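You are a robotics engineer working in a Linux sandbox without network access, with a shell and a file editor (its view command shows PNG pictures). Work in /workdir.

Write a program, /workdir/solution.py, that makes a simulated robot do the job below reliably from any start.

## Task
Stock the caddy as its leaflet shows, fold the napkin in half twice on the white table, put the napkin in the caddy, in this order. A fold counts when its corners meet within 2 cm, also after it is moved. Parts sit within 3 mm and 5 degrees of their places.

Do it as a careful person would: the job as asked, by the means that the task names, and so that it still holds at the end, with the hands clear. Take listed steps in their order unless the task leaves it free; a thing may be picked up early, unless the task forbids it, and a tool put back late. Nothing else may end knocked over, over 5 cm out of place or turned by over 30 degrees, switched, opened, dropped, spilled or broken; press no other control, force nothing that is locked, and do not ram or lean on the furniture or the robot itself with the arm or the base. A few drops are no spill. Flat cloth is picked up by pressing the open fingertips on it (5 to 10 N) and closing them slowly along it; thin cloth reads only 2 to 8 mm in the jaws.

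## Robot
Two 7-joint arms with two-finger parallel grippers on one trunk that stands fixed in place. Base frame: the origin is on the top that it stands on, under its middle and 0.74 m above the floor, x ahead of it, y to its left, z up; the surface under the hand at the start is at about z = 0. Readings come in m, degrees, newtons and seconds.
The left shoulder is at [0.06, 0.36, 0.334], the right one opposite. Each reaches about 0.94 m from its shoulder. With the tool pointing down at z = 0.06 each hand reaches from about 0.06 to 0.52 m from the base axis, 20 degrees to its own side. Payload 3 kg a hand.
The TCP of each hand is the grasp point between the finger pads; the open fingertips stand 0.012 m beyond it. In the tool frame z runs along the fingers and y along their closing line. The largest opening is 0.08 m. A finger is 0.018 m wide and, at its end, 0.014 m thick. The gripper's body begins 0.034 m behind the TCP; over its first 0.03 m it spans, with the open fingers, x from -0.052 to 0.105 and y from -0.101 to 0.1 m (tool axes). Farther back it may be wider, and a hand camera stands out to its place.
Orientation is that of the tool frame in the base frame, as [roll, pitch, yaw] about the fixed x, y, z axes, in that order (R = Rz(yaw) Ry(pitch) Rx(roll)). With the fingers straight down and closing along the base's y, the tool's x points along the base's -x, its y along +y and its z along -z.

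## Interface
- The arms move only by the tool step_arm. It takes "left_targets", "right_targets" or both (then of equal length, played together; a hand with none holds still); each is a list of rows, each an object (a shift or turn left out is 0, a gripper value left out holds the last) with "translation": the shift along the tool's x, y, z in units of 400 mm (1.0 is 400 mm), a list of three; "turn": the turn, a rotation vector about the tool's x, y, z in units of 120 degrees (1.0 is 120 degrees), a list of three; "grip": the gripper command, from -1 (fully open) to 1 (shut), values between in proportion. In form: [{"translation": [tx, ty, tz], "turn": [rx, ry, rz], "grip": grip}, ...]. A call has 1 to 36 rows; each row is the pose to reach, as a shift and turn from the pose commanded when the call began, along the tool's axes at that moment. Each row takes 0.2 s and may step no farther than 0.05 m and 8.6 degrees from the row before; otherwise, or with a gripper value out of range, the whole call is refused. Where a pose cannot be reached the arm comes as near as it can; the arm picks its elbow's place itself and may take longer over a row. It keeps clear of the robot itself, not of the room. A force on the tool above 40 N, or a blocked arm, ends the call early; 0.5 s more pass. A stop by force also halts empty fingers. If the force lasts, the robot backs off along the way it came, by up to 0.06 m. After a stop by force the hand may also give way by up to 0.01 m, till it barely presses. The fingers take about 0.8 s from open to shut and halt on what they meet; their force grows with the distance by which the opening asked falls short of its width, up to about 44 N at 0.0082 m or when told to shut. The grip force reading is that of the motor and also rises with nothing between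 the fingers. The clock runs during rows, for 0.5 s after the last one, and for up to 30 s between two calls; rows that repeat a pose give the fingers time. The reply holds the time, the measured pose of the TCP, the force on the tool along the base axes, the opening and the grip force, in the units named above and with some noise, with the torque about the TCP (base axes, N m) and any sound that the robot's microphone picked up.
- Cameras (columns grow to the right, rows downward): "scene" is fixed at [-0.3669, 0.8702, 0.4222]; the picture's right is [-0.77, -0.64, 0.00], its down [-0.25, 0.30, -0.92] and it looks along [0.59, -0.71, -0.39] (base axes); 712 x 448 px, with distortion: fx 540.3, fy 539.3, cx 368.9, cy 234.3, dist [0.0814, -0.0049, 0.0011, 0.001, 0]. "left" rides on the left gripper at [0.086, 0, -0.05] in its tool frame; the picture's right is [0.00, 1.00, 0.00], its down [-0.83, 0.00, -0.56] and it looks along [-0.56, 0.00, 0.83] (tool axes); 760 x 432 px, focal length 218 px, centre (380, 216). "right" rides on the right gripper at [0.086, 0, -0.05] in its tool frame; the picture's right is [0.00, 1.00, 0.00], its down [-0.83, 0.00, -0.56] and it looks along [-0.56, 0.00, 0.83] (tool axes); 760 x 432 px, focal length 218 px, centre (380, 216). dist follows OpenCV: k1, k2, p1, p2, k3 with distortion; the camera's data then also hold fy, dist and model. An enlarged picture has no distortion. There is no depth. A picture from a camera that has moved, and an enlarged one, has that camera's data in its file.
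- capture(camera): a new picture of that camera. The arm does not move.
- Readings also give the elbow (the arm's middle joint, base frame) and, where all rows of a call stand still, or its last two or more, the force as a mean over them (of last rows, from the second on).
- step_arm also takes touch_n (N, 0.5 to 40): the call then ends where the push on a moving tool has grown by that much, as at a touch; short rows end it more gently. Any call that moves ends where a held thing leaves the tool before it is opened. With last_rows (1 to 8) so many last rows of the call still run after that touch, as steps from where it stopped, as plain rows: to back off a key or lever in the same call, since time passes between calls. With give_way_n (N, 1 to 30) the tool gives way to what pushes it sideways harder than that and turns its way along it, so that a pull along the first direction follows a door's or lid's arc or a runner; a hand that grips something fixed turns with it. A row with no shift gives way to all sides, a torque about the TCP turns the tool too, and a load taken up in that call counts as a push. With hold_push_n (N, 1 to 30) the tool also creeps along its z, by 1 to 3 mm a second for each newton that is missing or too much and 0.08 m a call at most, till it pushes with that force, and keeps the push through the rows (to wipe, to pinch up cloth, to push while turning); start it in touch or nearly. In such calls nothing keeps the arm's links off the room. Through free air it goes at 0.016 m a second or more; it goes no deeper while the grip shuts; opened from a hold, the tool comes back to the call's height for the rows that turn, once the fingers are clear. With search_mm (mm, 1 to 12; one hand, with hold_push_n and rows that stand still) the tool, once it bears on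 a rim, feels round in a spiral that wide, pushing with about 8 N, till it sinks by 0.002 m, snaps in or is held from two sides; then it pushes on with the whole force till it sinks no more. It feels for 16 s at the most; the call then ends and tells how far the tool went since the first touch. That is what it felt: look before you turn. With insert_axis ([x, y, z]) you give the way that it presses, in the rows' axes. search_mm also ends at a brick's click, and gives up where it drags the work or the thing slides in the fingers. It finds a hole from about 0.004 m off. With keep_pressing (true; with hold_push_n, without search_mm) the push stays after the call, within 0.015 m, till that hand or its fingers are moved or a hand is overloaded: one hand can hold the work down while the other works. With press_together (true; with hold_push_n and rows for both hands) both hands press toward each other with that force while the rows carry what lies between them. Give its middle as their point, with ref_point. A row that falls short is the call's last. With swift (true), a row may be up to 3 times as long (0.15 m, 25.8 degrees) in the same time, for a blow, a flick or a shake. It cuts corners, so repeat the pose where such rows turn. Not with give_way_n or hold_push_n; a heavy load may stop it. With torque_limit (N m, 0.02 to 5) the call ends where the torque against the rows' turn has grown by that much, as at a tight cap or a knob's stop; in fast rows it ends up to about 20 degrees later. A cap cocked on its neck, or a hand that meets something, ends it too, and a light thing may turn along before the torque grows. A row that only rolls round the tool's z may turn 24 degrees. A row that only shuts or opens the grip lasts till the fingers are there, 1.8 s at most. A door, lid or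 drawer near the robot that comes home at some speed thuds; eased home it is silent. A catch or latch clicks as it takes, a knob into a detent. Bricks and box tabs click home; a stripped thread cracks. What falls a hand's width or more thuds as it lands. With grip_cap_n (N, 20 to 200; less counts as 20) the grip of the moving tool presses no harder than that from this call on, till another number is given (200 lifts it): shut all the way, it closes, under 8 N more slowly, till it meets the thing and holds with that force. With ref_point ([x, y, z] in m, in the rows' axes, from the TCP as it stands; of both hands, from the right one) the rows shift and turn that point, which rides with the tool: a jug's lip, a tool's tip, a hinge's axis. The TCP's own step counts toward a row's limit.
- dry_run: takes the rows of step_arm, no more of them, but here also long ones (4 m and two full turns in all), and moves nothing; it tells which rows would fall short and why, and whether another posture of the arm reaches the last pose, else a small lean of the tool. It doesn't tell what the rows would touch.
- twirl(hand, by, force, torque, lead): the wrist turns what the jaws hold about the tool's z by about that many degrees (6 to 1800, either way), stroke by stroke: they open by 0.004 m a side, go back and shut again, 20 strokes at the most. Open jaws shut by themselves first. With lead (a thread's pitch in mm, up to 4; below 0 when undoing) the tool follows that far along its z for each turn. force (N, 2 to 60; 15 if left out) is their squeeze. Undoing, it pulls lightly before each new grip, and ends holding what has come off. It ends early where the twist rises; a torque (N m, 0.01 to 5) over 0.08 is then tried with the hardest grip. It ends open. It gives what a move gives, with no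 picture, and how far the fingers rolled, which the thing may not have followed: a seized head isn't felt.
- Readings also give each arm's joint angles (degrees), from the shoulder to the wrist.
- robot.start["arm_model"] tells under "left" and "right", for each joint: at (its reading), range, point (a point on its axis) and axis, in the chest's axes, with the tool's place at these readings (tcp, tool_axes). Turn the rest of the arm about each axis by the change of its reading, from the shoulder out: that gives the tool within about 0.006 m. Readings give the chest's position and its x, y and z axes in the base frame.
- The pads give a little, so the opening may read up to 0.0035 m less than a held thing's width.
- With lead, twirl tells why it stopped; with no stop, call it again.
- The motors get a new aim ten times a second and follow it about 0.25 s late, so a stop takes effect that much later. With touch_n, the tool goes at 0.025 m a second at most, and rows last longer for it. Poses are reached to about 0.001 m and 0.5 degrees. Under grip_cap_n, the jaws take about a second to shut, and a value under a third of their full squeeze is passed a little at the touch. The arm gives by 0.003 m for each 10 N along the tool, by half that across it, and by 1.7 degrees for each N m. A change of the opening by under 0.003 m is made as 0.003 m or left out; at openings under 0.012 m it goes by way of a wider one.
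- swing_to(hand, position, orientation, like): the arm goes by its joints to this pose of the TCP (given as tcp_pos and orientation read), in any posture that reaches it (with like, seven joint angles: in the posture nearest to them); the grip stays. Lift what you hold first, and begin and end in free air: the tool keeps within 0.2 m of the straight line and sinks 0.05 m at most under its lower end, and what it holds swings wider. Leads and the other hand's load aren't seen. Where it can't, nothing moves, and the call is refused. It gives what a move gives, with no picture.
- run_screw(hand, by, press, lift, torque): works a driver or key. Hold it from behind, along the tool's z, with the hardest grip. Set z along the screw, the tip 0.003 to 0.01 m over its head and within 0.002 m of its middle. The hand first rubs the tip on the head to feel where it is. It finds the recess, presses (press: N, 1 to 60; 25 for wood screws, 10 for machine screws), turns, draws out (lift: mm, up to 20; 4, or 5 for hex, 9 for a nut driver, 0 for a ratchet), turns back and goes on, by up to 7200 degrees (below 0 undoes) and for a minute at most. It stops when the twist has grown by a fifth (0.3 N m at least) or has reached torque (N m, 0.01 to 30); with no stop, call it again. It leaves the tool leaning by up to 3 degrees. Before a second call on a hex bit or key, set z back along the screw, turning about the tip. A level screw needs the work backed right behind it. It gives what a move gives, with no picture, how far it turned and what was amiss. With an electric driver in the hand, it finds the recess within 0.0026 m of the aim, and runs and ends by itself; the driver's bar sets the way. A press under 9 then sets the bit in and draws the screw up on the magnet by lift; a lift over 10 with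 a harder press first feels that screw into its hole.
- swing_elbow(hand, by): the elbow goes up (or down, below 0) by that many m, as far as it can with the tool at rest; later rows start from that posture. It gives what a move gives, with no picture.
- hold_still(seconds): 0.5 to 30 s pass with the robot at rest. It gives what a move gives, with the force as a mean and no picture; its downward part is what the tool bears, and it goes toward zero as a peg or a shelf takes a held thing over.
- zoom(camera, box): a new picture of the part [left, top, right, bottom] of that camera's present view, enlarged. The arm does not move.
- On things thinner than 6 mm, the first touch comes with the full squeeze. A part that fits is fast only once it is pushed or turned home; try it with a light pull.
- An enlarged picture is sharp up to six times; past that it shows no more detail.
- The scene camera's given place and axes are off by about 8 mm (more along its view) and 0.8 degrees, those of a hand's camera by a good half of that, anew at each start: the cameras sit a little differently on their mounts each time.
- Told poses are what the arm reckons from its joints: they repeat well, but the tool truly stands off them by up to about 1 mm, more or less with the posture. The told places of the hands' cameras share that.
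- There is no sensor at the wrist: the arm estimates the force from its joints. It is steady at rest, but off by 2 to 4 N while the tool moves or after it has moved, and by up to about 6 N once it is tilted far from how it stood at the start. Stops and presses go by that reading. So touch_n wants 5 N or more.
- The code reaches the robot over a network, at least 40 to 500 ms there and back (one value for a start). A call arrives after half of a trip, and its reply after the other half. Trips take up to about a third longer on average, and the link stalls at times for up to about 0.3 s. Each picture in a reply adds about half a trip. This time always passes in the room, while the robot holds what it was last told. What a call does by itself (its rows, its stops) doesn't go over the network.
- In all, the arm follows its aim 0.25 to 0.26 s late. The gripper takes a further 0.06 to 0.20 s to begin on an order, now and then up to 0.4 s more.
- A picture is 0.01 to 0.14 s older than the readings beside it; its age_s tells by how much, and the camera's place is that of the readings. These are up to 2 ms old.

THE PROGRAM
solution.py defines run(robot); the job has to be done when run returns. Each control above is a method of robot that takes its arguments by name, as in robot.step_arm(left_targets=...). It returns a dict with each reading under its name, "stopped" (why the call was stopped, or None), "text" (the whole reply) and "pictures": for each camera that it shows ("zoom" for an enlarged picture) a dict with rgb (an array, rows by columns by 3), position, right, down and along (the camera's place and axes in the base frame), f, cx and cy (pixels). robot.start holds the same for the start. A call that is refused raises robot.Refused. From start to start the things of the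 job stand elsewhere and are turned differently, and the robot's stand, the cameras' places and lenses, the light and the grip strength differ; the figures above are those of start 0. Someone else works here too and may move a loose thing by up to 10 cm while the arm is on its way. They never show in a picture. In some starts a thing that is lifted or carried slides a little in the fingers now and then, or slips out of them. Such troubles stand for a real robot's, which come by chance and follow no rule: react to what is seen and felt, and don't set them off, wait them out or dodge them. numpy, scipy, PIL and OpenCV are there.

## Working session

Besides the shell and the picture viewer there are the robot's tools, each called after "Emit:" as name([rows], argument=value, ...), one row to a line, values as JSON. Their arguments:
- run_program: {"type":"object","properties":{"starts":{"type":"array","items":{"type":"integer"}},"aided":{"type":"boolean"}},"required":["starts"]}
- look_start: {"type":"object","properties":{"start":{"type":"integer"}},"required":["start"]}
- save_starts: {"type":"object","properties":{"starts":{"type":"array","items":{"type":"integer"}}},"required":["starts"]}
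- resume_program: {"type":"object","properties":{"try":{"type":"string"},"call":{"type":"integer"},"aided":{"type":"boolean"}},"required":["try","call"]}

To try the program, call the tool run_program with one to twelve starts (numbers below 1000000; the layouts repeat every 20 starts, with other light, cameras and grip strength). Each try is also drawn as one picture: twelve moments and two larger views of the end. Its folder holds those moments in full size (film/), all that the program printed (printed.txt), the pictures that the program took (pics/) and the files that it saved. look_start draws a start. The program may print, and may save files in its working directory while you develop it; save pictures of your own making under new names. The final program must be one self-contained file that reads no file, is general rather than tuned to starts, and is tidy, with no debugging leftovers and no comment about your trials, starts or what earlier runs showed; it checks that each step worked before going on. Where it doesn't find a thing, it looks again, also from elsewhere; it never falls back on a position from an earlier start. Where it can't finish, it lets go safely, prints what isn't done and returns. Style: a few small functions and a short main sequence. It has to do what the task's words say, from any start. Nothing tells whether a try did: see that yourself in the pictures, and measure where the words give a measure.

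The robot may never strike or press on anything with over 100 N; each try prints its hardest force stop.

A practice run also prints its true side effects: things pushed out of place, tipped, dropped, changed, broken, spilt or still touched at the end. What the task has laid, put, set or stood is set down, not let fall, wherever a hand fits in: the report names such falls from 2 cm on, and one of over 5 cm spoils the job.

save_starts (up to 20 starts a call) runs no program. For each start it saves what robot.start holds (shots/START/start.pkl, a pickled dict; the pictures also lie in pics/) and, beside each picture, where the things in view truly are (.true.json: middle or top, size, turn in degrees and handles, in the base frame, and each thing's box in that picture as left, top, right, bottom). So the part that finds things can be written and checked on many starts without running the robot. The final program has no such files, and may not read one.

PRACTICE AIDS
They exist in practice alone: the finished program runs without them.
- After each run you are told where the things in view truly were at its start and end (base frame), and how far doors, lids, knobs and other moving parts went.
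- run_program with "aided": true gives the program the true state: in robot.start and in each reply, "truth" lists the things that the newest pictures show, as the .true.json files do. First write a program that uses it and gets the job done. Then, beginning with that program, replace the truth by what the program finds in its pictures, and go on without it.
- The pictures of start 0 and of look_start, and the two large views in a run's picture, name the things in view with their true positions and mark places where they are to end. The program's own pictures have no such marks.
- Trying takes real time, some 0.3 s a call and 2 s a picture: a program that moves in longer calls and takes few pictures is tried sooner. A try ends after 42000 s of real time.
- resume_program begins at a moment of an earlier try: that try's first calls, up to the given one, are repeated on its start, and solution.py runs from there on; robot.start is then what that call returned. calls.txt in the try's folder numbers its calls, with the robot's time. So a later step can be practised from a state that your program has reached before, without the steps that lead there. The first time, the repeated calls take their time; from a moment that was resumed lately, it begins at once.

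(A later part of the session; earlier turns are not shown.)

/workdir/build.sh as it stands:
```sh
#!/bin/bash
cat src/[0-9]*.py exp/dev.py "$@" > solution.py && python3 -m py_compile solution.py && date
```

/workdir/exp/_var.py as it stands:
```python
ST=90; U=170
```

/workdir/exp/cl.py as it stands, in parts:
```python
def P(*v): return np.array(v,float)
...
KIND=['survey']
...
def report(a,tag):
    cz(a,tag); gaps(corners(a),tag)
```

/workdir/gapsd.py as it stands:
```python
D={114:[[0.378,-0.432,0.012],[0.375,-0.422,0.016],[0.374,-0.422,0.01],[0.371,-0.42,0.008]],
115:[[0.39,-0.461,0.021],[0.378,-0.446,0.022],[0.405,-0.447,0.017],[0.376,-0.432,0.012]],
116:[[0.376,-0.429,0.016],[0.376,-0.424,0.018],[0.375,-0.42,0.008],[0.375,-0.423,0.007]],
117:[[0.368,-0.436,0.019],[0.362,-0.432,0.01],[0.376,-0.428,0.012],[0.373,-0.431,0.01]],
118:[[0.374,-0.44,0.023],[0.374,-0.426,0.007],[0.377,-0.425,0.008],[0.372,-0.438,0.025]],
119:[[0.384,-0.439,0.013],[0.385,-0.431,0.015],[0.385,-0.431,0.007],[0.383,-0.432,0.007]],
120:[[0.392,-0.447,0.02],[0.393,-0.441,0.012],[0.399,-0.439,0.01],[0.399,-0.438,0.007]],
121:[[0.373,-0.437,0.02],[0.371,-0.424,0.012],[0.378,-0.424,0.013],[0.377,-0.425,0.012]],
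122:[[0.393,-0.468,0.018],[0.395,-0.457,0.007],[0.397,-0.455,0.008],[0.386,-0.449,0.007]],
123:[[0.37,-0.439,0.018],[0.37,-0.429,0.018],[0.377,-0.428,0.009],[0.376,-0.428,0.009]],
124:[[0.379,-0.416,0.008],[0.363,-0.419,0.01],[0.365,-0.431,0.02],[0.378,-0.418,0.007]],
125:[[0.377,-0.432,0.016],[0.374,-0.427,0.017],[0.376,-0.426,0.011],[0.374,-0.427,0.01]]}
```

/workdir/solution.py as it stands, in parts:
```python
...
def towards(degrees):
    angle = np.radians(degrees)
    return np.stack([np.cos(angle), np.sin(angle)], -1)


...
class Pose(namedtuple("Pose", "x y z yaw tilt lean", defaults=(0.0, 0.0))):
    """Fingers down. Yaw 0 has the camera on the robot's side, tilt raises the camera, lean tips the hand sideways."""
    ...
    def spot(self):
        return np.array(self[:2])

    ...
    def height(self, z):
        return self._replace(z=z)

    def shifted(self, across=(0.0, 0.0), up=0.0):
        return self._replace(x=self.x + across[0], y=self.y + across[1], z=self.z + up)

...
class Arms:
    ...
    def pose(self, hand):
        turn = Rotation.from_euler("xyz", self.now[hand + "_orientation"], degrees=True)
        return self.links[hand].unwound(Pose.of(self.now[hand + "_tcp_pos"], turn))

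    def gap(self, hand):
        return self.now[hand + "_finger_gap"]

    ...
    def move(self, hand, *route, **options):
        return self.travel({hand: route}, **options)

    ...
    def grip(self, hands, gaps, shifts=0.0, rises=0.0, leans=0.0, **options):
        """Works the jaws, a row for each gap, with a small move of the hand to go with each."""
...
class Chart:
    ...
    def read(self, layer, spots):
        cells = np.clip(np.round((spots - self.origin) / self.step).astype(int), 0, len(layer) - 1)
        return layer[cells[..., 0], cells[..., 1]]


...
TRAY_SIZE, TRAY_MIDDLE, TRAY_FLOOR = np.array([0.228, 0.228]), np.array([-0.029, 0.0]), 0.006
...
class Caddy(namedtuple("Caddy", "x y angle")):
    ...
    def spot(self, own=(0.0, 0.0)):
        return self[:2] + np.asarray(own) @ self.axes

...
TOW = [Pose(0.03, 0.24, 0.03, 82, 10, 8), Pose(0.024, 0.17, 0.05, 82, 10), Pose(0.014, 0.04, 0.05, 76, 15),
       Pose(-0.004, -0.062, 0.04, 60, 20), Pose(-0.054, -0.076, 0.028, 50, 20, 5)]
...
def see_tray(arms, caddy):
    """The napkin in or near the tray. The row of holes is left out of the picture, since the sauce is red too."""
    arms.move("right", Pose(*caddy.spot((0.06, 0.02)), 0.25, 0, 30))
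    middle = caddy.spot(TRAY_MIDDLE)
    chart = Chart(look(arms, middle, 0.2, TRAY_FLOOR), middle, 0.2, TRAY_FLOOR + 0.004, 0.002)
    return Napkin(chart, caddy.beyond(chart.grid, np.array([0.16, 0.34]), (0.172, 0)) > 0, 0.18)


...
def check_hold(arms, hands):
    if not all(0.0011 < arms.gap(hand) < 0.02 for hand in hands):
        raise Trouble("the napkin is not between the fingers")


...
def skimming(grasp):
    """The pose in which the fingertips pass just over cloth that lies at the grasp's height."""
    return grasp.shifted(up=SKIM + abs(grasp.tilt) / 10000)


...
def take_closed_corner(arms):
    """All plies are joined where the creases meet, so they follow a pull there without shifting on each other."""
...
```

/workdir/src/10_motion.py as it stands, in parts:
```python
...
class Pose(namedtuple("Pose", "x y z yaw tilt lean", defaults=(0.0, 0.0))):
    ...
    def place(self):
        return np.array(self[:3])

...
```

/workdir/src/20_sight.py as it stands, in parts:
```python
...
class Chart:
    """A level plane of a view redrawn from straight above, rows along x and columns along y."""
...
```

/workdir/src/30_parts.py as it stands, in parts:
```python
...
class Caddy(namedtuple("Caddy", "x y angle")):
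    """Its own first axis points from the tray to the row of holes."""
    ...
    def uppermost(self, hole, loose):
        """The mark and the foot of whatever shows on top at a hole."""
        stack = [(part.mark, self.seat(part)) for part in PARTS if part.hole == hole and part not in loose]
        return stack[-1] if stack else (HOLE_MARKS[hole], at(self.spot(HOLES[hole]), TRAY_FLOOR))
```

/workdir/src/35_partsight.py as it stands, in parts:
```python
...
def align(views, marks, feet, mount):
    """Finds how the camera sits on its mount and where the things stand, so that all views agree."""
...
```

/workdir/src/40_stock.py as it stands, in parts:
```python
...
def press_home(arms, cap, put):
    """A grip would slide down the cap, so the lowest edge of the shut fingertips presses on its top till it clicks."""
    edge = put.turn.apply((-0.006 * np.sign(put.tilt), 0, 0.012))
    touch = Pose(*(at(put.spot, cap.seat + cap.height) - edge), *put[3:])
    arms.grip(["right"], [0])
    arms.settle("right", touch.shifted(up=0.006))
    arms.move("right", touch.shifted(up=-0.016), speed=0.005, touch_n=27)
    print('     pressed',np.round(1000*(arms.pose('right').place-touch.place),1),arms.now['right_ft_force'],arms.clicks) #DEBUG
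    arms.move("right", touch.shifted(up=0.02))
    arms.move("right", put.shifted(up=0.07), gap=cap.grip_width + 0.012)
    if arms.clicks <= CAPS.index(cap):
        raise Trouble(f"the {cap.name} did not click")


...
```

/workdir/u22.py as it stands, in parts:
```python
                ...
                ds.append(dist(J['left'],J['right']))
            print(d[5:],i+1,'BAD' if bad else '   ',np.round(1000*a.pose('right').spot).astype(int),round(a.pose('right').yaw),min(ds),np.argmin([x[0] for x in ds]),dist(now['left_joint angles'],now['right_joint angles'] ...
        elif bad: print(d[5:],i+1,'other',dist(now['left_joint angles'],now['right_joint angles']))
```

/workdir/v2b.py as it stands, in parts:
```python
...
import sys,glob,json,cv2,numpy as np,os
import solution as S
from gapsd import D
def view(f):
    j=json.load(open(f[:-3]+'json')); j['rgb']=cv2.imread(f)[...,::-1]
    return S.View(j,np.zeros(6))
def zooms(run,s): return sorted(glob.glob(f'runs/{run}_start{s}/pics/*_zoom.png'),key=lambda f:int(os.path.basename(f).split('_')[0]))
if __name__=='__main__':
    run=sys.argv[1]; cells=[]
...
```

```bash
cd /workdir && sed -n 1,400p src/35_partsight.py | grep -n "def \|mount" ; sed -n '/^def survey/,/^def [a-z_]*(.*):$/p' src/35_partsight.py src/40_stock.py; sed -n '/^def look_round/,/^def survey/p' src/35_partsight.py src/40_stock.py | head -60; sed -n 1,70p src/30_parts.py; for s in 115 117 121 122 124 118; do echo $s; tail -22 runs/118_start$s/calls.txt | head -4; done
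```

```text
3:def ring_scores(chart, radii):
15:def pinpoint(view, mark, foot, reach):
24:def search(views, mark, foot, reach, taken):
38:def rough_caddy(view):
52:def align(views, marks, feet, mount):
53:    """Finds how the camera sits on its mount and where the things stand, so that all views agree."""
61:        def misses(guess):
64:                view.remount(guess[:6])
69:        guess = least_squares(misses, np.r_[mount, feet[:, :2].ravel()], loss="soft_l1", f_scale=0.0003).x
71:        mount, feet = guess[:6], np.c_[guess[6:].reshape(-1, 2), feet[:, 2]]
72:    return mount, feet
75:def find_caddy(arms):
78:        caddy = rough_caddy(View(arms.call("capture", camera="right")["pictures"]["right"], arms.mount))
84:def find_parts(views, caddy, loose, reach):
98:def look_round(arms, caddy, height=0.21, reach=0.19, turns=(120, 30, -60, -150)):
107:def survey(arms, loose, known=None, wide=False):
120:    arms.mount, feet = align(views, *zip(*sights), arms.mount)
def survey(arms, loose, known=None, wide=False):
    """The caddy's pose and the feet of the parts not yet in place. If one is missing, it looks from higher up."""
    caddy = find_caddy(arms)
    if known and length(caddy.corners - known.corners).max() < 0.03:
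        caddy = known
    views = look_round(arms, caddy)
    found = None if wide else find_parts(views, caddy, loose, 0.19)
    if found is None:
        views += look_round(arms, caddy, 0.26, 0.3, (-110, -20, 70, 150))
        found = find_parts(views, caddy, loose, 0.3)
    if found is None:
        raise Trouble("a part is nowhere to be seen standing")
    sights = [caddy.uppermost(hole, found) for hole in range(4)] + [(part.mark, found[part]) for part in found]
    arms.mount, feet = align(views, *zip(*sights), arms.mount)
    caddy = Caddy(*feet[:4, :2].mean(0), heading(feet[0] - feet[3]) - 90)
    return Caddy(*caddy.spot(-HOLES.mean(0)), caddy.angle), dict(zip(found, feet[4:]))


# ---------------------------------------------------------------- stocking

OVER_PARTS, MEETING = 0.16, Pose(0.4, -0.13, 0.22, 0, -45, 90)
SPARE_SPOTS = np.array([(0.26, -0.3), (0.26, -0.25), (0.32, -0.3), (0.32, -0.24), (0.38, -0.27)])


class Misfit(Trouble):
    """A part does not go into its place."""


def hand_points(gap):
def look_round(arms, caddy, height=0.21, reach=0.19, turns=(120, 30, -60, -150)):
    """Views of the caddy from all sides, for which the wrist turns above it."""
    spot, views = caddy.spot((0.015, 0)), []
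    for turn in turns:
        arms.move("right", Pose(*spot, height, arms.links["right"].middle_yaw(spot) + turn))
        views.append(look(arms, caddy.spot(), reach, CADDY_TOP))
    return views


def survey(arms, loose, known=None, wide=False):


# ---------------------------------------------------------------- the caddy and its parts

CADDY_SIZE, CADDY_TOP = np.array([0.304, 0.24]), 0.022
TRAY_SIZE, TRAY_MIDDLE, TRAY_FLOOR = np.array([0.228, 0.228]), np.array([-0.029, 0.0]), 0.006
HOLES = np.array([(0.12, 0.0864), (0.12, 0.0288), (0.12, -0.0288), (0.12, -0.0864)])

# A mark is what a thing is known by: level circles at a height above its foot, and the shade at their centre.
Mark = namedtuple("Mark", "height radii shade")
HOLE_MARKS = [Mark(0.016, (radius, radius + 0.0016), None) for radius in (0.0182, 0.0182, 0.0202, 0.0232)]
WHITE, GREY, BLACK = (0, 0, -0.4), (0.22, 0.5, -1.6), (0.15, 0.15, -2.2)
RED, AMBER, YELLOW = (1.08, 0.7, -1.8), (0.61, 1.45, -1.8), (0.29, 1.6, -0.9)

# In the leaflet's order. The seat is the height of the foot once the part is in its place.
Part = namedtuple("Part", "name radius height grip_height grip_width hole seat mark")
PARTS = [
    Part("salt shaker", 0.0175, 0.068, 0.046, 0.035, 0, TRAY_FLOOR, Mark(0.068, (0.0115, 0.0132), WHITE)),
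    Part("pepper shaker", 0.0175, 0.068, 0.046, 0.035, 1, TRAY_FLOOR, Mark(0.068, (0.0115, 0.0132), GREY)),
    Part("sauce bottle", 0.0195, 0.115, 0.106, 0.017, 2, TRAY_FLOOR, Mark(0.115, (0.007, 0.0085), RED)),
    Part("honey pot", 0.0225, 0.05, 0.048, 0.045, 3, TRAY_FLOOR, Mark(0.05, (0.0185, 0.0227), AMBER)),
    Part("honey pot lid", 0.0225, 0.029, 0.028, 0.016, 3, 0.05, Mark(0.01, (0.0227,), YELLOW)),
    Part("salt cap", 0.017, 0.015, 0.016, 0.034, 0, 0.064, Mark(0.0135, (0.017,), WHITE)),
    Part("pepper cap", 0.017, 0.015, 0.016, 0.034, 1, 0.064, Mark(0.0135, (0.017,), WHITE)),
    Part("sauce cap", 0.012, 0.018, 0.016, 0.024, 2, 0.106, Mark(0.018, (0.0115,), BLACK)),
]
CAPS, FAINTEST = PARTS[-3:], 0.11


class Caddy(namedtuple("Caddy", "x y angle")):
    """Its own first axis points from the tray to the row of holes."""

    @property
    def axes(self):
        return towards(np.array([self.angle, self.angle + 90]))

    @property
    def corners(self):
        return self.spot(np.array([(1, 1), (1, -1), (-1, -1), (-1, 1)]) * CADDY_SIZE / 2)

    def spot(self, own=(0.0, 0.0)):
        return self[:2] + np.asarray(own) @ self.axes

    def beyond(self, spots, size=CADDY_SIZE, middle=(0.0, 0.0)):
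        return (np.abs((spots - self.spot(middle)) @ self.axes.T) - size / 2).max(-1)

    def seat(self, part):
        return at(self.spot(HOLES[part.hole]), part.seat)

    def uppermost(self, hole, loose):
        """The mark and the foot of whatever shows on top at a hole."""
        stack = [(part.mark, self.seat(part)) for part in PARTS if part.hole == hole and part not in loose]
        return stack[-1] if stack else (HOLE_MARKS[hole], at(self.spot(HOLES[hole]), TRAY_FLOOR))
115
305 586.9 s zoom
306 590.3 s swing_to
307 590.7 s zoom
308 593.0 s swing_to
117
360 740.3 s zoom
361 743.9 s swing_to
362 744.2 s zoom
363 746.6 s swing_to
121
309 586.8 s zoom
310 590.1 s swing_to
311 590.4 s zoom
312 592.7 s swing_to
122
474 992.1 s zoom
475 995.5 s swing_to
476 995.7 s zoom
477 997.9 s swing_to
124
456 901.4 s zoom
457 904.6 s swing_to
458 904.6 s zoom
459 906.7 s swing_to
118
719 1504.3 s zoom
720 1507.7 s swing_to
721 1507.8 s zoom
722 1510.0 s swing_to
```

```bash
cd /workdir; cat exp/z2.py; cut -c1-200 exp/mounts.py | head; cat > mnt.py <<'E'
import sys,numpy as np
from v2b import *
def mount(run,s):
    fs=zooms(run,s); views=[view(f) for f in fs[-10:-6]]
    c=S.Caddy(0.3572,-0.52,0)
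    sights=[c.uppermost(h,{}) for h in range(4)]
    m,feet=S.align(views,*zip(*sights),np.zeros(6))
    m,feet=S.align(views,[x[0] for x in sights],feet,m)
    return m,feet
if __name__=='__main__':
    out={}
    for s in range(114,126):
        m,f=mount(118,s); out[s]=m.round(5).tolist(); print(s,out[s],f[:,:2].round(4).tolist())
    open('mnts.py','w').write('MNTS='+repr(out)+'\n')
E
python3 mnt.py
```

```text
def report(a,tag):
    cz(a,tag); gaps(corners(a),tag)
def stow_d(arms, corners, caddy):
    tip=corners[corners[:,1].argmin()]; inward = heading(corners.mean(0)-tip)
    g={"right": eased(arms, "right", Pose(*(tip + DEPTH * towards(inward)), 0, inward))}
    hover(arms,g,W); gather(arms,g,W,0.014)
    shot(arms,'pinch3'); report(arms,'pinch')
    def station(x,y,z,yaw,tilt,lean): return Pose(*caddy.spot(TRAY_MIDDLE + (x,y)), z, caddy.angle + yaw, tilt, lean)
    arms.move("right", arms.pose("right").height(0.025), station(0.025,0.24,0.03,82,10,10), station(0.016,0.17,HIGH,82,10,10), speed=0.07)
    check_hold(arms, ["right"]); shot(arms,'gate'); report(arms,'gate')
    arms.move("right", station(0.003,0.04,HIGH,78,15,10), station(-0.02,-0.06,0.04,62,20,10), speed=0.07); shot(arms,'over'); report(arms,'over')
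    arms.move("right", station(-0.07,-0.074,0.028,45,20,5), speed=0.06); shot(arms,'in'); report(arms,'in')
    arms.grip(["right"],[0.02,0.04],rises=[0.001,0.003])
    report(arms,'open')
    arms.move("right", arms.pose("right").shifted(up=0.05), Pose(*caddy.spot(),0.2,30,20,5))
def main(a):
    global CAP
    CAP=1e9
    a.mount=np.array([0.00318, 0.00478, -0.00572, 0.00089, -0.00144, -0.00059]); caddy=Caddy(0.3566,-0.517,-0.72); KIND[0]='fold2'
    q=lying(a,*SQUARE)[1]
    slide(a,q.mean(0),np.array([0.385,-0.01]),wrapped(80-heading(q.mean(0)-q[1]))); KIND[0]='fold3'
    stow_d(a,lying(a,*SQUARE)[1],caddy); KIND[0]='tray'
    n=see_tray(a,caddy); report(a,'TRAY'); q=shape(n,*SQUARE,caddy.angle); print('TIME',a.now['time_s'],None if q is None else caddy.beyond(q,TRAY_SIZE,TRAY_MIDDLE))

MOUNTS={0: [-0.0002, 0.00117, 0.01656, 0.00115, -0.00339, -0.00244], 1: [0.00098, -0.00397, -0.00179, 0.00277, -0.00521, -0.00148], 2: [-0.0021, -0.00162, -0.00543, 0.00172, 0.00071, -0.00011], 3: [0.

MOUNTS.update({12:[0.00065, -0.00185, 0.0048, 0.00883, -0.00079, 0.00068],13:[0.00184, 0.00114, -0.00088, -0.00113, 0.00024, -6e-05],14:[-0.00038, -0.00096, 0.00568, 0.00501, -0.00517, -0.00387],15:[-

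MOUNTS.update({16: [0.002, 0.00328, 0.00037, 0.00631, 0.00571, 0.0031], 17: [-0.00061, 0.00172, 0.00851, 0.0011, -0.00082, -0.00085], 18: [-0.00618, 7e-05, -0.00112, 0.00728, -0.00304, -0.00252], 19: 

MOUNTS.update({79: [0.00072, 0.00194, -0.00796, 0.00956, 0.00394, 0.00136], 80: [-0.00078, -0.00056, 0.00126, -0.0085, -0.00169, -0.00095], 81: [-0.00033, 0.00012, -0.01042, 0.00429, 0.00321, 0.00149]
MOUNTS.update({102: [0.00395, -0.0007, 0.00036, 0.00307, 0.00041, -0.00055], 103: [0.0018, -0.00609, 0.00562, 0.00749, -0.00687, -0.00341], 104: [0.00135, 0.00264, 0.00051, 0.00841, 0.00658, 0.003], 1
114 [-0.00658, -0.00104, 0.00762, -0.0059, 0.00586, 0.00239] [[0.4771, -0.4323], [0.4781, -0.4904], [0.4772, -0.5481], [0.4768, -0.6052]]
115 [-0.00108, 0.00156, -0.00593, -0.00212, 0.00206, 0.00079] [[0.4773, -0.4337], [0.4782, -0.4906], [0.4776, -0.5494], [0.4779, -0.6065]]
116 [0.0017, 0.00232, -0.00126, -0.00749, 0.00468, 0.00297] [[0.4783, -0.4335], [0.4781, -0.4906], [0.4772, -0.55], [0.4766, -0.6064]]
117 [-0.0006, 0.0039, 0.00689, -0.00261, -0.00149, -0.00112] [[0.475, -0.4344], [0.4749, -0.4919], [0.4741, -0.5503], [0.4723, -0.6073]]
118 [-0.00071, 0.00027, 0.00788, -0.00673, 0.00903, 0.00339] [[0.4765, -0.4335], [0.477, -0.4911], [0.4752, -0.5486], [0.4752, -0.6064]]
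119 [0.001, 0.00619, 0.01235, -0.00749, 0.0048, 0.0035] [[0.4772, -0.4335], [0.4774, -0.4915], [0.4772, -0.5502], [0.4771, -0.6064]]
120 [-0.00422, 0.00145, 0.00806, -0.01284, 0.00592, 0.00335] [[0.4752, -0.4324], [0.4768, -0.49], [0.4761, -0.5479], [0.4757, -0.6052]]
121 [-0.0037, -0.00226, 0.00327, -0.00719, 0.00372, 0.00147] [[0.4766, -0.4336], [0.4767, -0.4921], [0.4758, -0.5492], [0.4761, -0.6065]]
122 [0.00461, -0.00116, 0.00264, -0.00881, 0.00248, 0.00176] [[0.4769, -0.4341], [0.4776, -0.4927], [0.4756, -0.5504], [0.4742, -0.6069]]
123 [0.00348, 0.00262, -0.00758, -0.00486, 0.00157, 0.0013] [[0.4777, -0.4341], [0.4783, -0.4919], [0.4776, -0.5498], [0.4781, -0.6069]]
124 [0.00147, -0.00236, 0.00329, 0.00036, 0.00342, 0.00276] [[0.4768, -0.4331], [0.4772, -0.4917], [0.4759, -0.5488], [0.4754, -0.606]]
125 [-0.00012, 0.00709, 0.00256, -0.00311, 0.00347, 0.0018] [[0.475, -0.4315], [0.4752, -0.4892], [0.4757, -0.5471], [0.4762, -0.6044]]
```

```bash
cd /workdir && cat > exp/r1.py <<'E'
exec(open('/workdir/mnts.py').read()) if False else None
def tow(arms,caddy,tow=None):
    route = [Pose(*caddy.spot(TRAY_MIDDLE + pose.spot), pose.z, caddy.angle + pose.yaw, *pose[4:]) for pose in tow or TOW]
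    arms.move("right", arms.pose("right").height(0.025), *route[:2], speed=0.07)
    check_hold(arms, ["right"]); report(arms,'gate')
    arms.move("right", *route[2:], speed=0.07); report(arms,'in')
def leave(arms,caddy,tag):
    arms.move("right", arms.pose("right").shifted(up=0.05), Pose(*caddy.spot(), 0.2, 30, 20, 5))
    KIND[0]=tag; n=see_tray(arms,caddy); report(arms,tag); return n
def st(a): print('   pose',np.round(a.pose('right'),4).tolist(),a.now['right_ft_force'],a.gap('right'),a.now['right_joint angles'])
def start(a):
    global CAP
    CAP=1e9; a.mount=np.array(MNT); KIND[0]='fold3'
    return Caddy(0.3572,-0.52,0)
def reverse(a,z=0.023,wide=0.06,bias=0.01):
    st(a)
    a.grip(['right'],[0.012]); st(a)
    a.move('right',a.pose('right')._replace(z=z,lean=0),speed=0.02); st(a)
    gaps=np.linspace(0.012,wide,10); way=towards(a.pose('right').yaw+90)
    a.grip(['right'],gaps,np.outer(np.linspace(0,bias,10),way)); st(a)
def skim(a,caddy,p0,p1,yaw,tilt=20,up=0.0,gap=0.014):
    g=Pose(*p0,TRAY_FLOOR+up,yaw,tilt)
    a.move('right',Pose(*caddy.spot(),0.2,yaw,20),g.height(0.08),skimming(g),gap=gap); st(a)
    a.move('right',skimming(g).shifted(np.array(p1)-p0),speed=0.06); st(a)
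def main(a):
    caddy=start(a)
    take_closed_corner(a); report(a,'pinch'); tow(a,caddy)
    reverse(a); leave(a,caddy,'rev')
    skim(a,caddy,P(0.272,-0.6),P(0.255,-0.45),70); leave(a,caddy,'skim')
E
sed -i 1d exp/r1.py
cat > rv.sh <<'E'
#!/bin/bash
# rv.sh exp start "extra"
python3 -c "from mnts import *; print('MNT=',MNTS[$2])" > exp/_var.py; echo "$3" >> exp/_var.py; ./build.sh exp/cl.py exp/$1.py exp/_var.py
E
chmod +x rv.sh; cp solution.py final_r118.py; sed -i 's/^import solution as S/import final_r118 as S/' v2b.py; ./rv.sh r1 121 ""
python3 - <<'E'
import pickle
L=pickle.load(open('/workdir/runs/116_start112/log.pkl','rb'))
for n,kw,now in L[-14:-6]: print(n,now['time_s'],now['right_tcp_pos'],now['right_joint angles'],now['right_elbow'],now['right_ft_force'])
E
```

```text
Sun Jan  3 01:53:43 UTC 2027
swing_to 542.1 [0.5096, -0.2098, 0.2899] [14.5, 7.6, 0.8, 112.9, 7.4, 88.6, 13.0] [0.18, -0.3279, 0.6358] [-1.5, -0.1, 0.6]
zoom 542.1 [0.5096, -0.2098, 0.2899] [14.5, 7.6, 0.8, 112.9, 7.4, 88.6, 13.0] [0.18, -0.3279, 0.6358] [-1.5, -0.1, 0.6]
swing_to 544.3 [0.3668, -0.0967, 0.1297] [38.9, 3.5, 4.1, 147.2, -13.7, 42.0, -26.0] [0.135, -0.2919, 0.6442] [1.0, -0.8, 1.7]
step_arm 545.5 [0.367, -0.097, 0.0454] [43.5, 17.6, -1.6, 145.7, -17.3, 29.7, -22.1] [0.1881, -0.242, 0.61] [0.9, -1.0, 1.0]
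step_arm 546.4 [0.3676, -0.0977, 0.0205] [43.7, 22.0, -2.2, 144.6, -18.7, 26.3, -20.7] [0.2029, -0.2281, 0.5958] [-0.3, 0.4, 2.8]
step_arm 551.2 [0.369, -0.097, 0.0177] [44.2, 22.6, -2.8, 144.4, -19.6, 25.5, -19.6] [0.204, -0.225, 0.5941] [0.6, 0.0, 8.1]
step_arm 552.9 [0.3674, -0.0972, 0.0193] [44.1, 22.3, -2.4, 144.4, -19.1, 26.5, -19.9] [0.2031, -0.226, 0.5951] [0.1, 0.4, 1.1]
capture 552.9 [0.3674, -0.0972, 0.0193] [44.1, 22.3, -2.4, 144.4, -19.1, 26.5, -19.9] [0.2031, -0.226, 0.5951] [0.1, 0.4, 1.1]
```

Emit:
resume_program(try="118_start121", call=309, aided=true)

```text
start 121: the program ran to its end; ended at 631 s after 18 calls; force stops 0; side effects: tc napkin is still touched; picture: runs/119_start121/film.png
truly, at the start (base frame, m): white salt shaker middle [0.402, -0.447, 0.04], turned 90.0 degrees; black pepper shaker middle [0.402, -0.52, 0.04], turned 90.0 degrees; hot sauce bottle middle [0.402, -0.593, 0.064], turned -90.0 degrees; honey pot middle [0.328, -0.56, 0.031], turned 90.0 degrees; honey pot lid middle [0.328, -0.48, 0.021], turned 90.0 degrees; steel shaker cap middle [0.254, -0.447, 0.014], turned 90.0 degrees; steel shaker cap middle [0.254, -0.52, 0.014], turned 90.0 degrees; black sauce cap middle [0.254, -0.593, 0.015], turned 90.0 degrees; napkin middle [0.411, -0.239, 0.024], its own corners [[0.364, -0.354, 0.004], [0.411, -0.261, 0.001], [0.502, -0.132, 0.001], [0.342, -0.228, 0.006]], 22% lying open; white table top [0.365, -0.085, 0.0], turned -90.0 degrees; caddy top [0.328, -0.52, 0.006], turned -90.0 degrees; wooden table caddy middle [0.357, -0.52, 0.011], turned -90.0 degrees; leaflet middle [0.632, 0.268, 0.133], turned -95.0 degrees
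truly, at the end (base frame, m): white salt shaker middle [0.478, -0.432, 0.04], turned 90.0 degrees; black pepper shaker middle [0.478, -0.492, 0.04], turned 89.0 degrees; hot sauce bottle middle [0.478, -0.549, 0.064], turned -90.0 degrees; honey pot middle [0.478, -0.608, 0.031], turned 91.0 degrees; honey pot lid middle [0.479, -0.608, 0.065], turned 91.0 degrees; steel shaker cap middle [0.478, -0.432, 0.072], turned 89.0 degrees; steel shaker cap middle [0.478, -0.492, 0.072], turned 90.0 degrees; black sauce cap middle [0.478, -0.549, 0.115], turned 91.0 degrees; napkin middle [0.311, -0.481, 0.012], its own corners [[0.404, -0.437, 0.021], [0.405, -0.432, 0.013], [0.408, -0.436, 0.012], [0.407, -0.435, 0.011]], 23% lying open; white table top [0.365, -0.085, 0.0], turned -90.0 degrees; caddy top [0.328, -0.52, 0.006], turned -90.0 degrees; wooden table caddy middle [0.357, -0.52, 0.011], turned -90.0 degrees; blue shorts middle [0.334, 0.352, 0.04], its own corners (two of the hem, then the upper outer ends) [[0.391, 0.168, 0.034], [0.407, 0.186, 0.042], [0.487, 0.3, 0.033], [0.487, 0.289, 0.042]], the middle of its top edge [0.495, 0.48, 0.048], 33% lying open; folded beige shorts middle [0.346, 0.325, 0.024], turned -89.0 degrees; folded grey shorts middle [0.338, 0.322, 0.008], turned -91.0 degrees; leaflet middle [0.632, 0.268, 0.133], turned -95.0 degrees
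```

```bash
cd /workdir; grep -v '^\.$' runs/119_start121/printed.txt | cut -c1-220; ls runs/119_start121/pics; cat runs/119_start121/calls.txt | tail -20
```

```text
   T fold3 [[171, 158], [175, 166], [173, 164], [170, 161]] z [17  6  5  3] open 0.27 top 0.017
   shape [163, 169, 168, 171] [9, 5, 1, 6] 8 dg 8
   pinch ('right', [17, 36], 80, 14, 0.0022, 36) 601
   pinch [[165,154],[166,162],[171,160],[169,157]] [13  6  6  4] 0.025
   GAPS pinch {'01': 10, '02': 11, '03': 10, '12': 5, '13': 5, '23': 4}
   gate [[-31,-21],[-29,-13],[-24,-15],[-27,-18]] [13  6  6  4] 0.051
   GAPS gate {'01': 10, '02': 11, '03': 10, '12': 5, '13': 5, '23': 4}
   in [[-198,-232],[-195,-226],[-189,-230],[-189,-229]] [18 12 14 13] 0.033
   GAPS in {'01': 9, '02': 10, '03': 10, '12': 7, '13': 6, '23': 1}
   pose [0.275, -0.596, 0.0281, 50.3, 20.2, 5.1] [-0.1, 1.1, 1.4] 0.0022 [-2.6, 17.8, -40.4, 161.3, -43.9, 12.9, -47.9]
   pose [0.2753, -0.596, 0.0281, 50.4, 20.3, 5.1] [-0.3, 1.0, 1.4] 0.0122 [-2.5, 17.8, -40.4, 161.3, -44.0, 12.9, -47.9]
   pose [0.2754, -0.596, 0.0245, 50.3, 20.2, -0.4] [-1.8, 0.4, 3.5] 0.0122 [7.0, 23.2, -50.9, 162.2, -54.4, 2.9, -37.5]
   pose [0.2676, -0.59, 0.0238, 50.3, 20.2, -0.5] [-0.7, 1.1, 1.4] 0.0597 [9.8, 24.2, -53.7, 163.4, -56.0, 1.1, -35.7]
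   T rev [[-198, -232], [-194, -225], [-189, -229], [-189, -229]] z [19 12 14 13] open 0.26 top 0.031
   rev [[-198,-232],[-194,-225],[-189,-229],[-189,-229]] [19 12 14 13] 0.031
   GAPS rev {'01': 10, '02': 11, '03': 11, '12': 7, '13': 6, '23': 1}
   pose [0.2721, -0.6014, 0.0277, 70.0, 20.3, -0.1] [-0.3, -1.1, 2.2] 0.014 [-24.7, 16.7, -26.7, 156.7, -100.9, 10.2, -19.6]
   pose [0.2551, -0.4499, 0.028, 70.0, 19.9, 0.0] [-0.9, 1.1, 1.1] 0.014 [-12.7, 8.3, -14.7, 171.1, -95.7, 17.7, -1.7]
   elbow right [-13, 8, -15, 171, -96, 18, -2]
TROUBLE the right arm cannot make a move safely
EXC Trouble('the right arm cannot make a move safely') [('run', 1466), ('main', 1546), ('leave', 1525), ('move', 211), ('travel', 199), ('prepare', 190)]
real 176.10887503623962 02:19:14
                                                                                                                                                                                                                            
357_zoom.json
357_zoom.png
359_zoom.json
359_zoom.png
373_zoom.json
373_zoom.png
308 586.5 s step_arm
309 586.8 s zoom
310 590.0 s swing_to
311 590.2 s zoom
312 592.6 s swing_to
313 594.0 s step_arm
314 595.0 s step_arm
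315 599.1 s step_arm
316 601.2 s step_arm
317 606.1 s step_arm
318 611.3 s step_arm
319 612.5 s step_arm
320 613.6 s step_arm
321 616.4 s step_arm
322 618.7 s step_arm
323 620.5 s step_arm
324 620.7 s zoom
325 626.0 s step_arm
326 629.4 s step_arm
327 630.4 s swing_elbow
```

```bash
cd /workdir; cat > v3.py <<'E'
"""v3.py dir... : charts of all tray pictures of resume runs"""
from v2b import *
cells=[]
for d in sys.argv[1:]:
    for f in sorted(glob.glob(f'runs/{d}/pics/*_zoom.png'),key=lambda f:int(os.path.basename(f).split('_')[0])):
        v=view(f)
        if abs(v.place[1]+0.5)<0.02 and abs(v.place[2]-0.336)<0.02:
            b=S.Chart(v,(0.328,-0.52),0.125,0.012,0.0005).rgb[...,::-1].astype(np.uint8).copy()
            cv2.putText(b,d+' '+os.path.basename(f)[:3],(3,20),0,0.6,(0,255,0),2); cells.append(b)
while len(cells)>4 and len(cells)%4: cells.append(0*cells[0])
cv2.imwrite('view/m.jpg',np.vstack([np.hstack(cells[i:i+4]) for i in range(0,len(cells),4)]))
E
python3 v3.py 118_start121 119_start121
```

```text
(no output)
```

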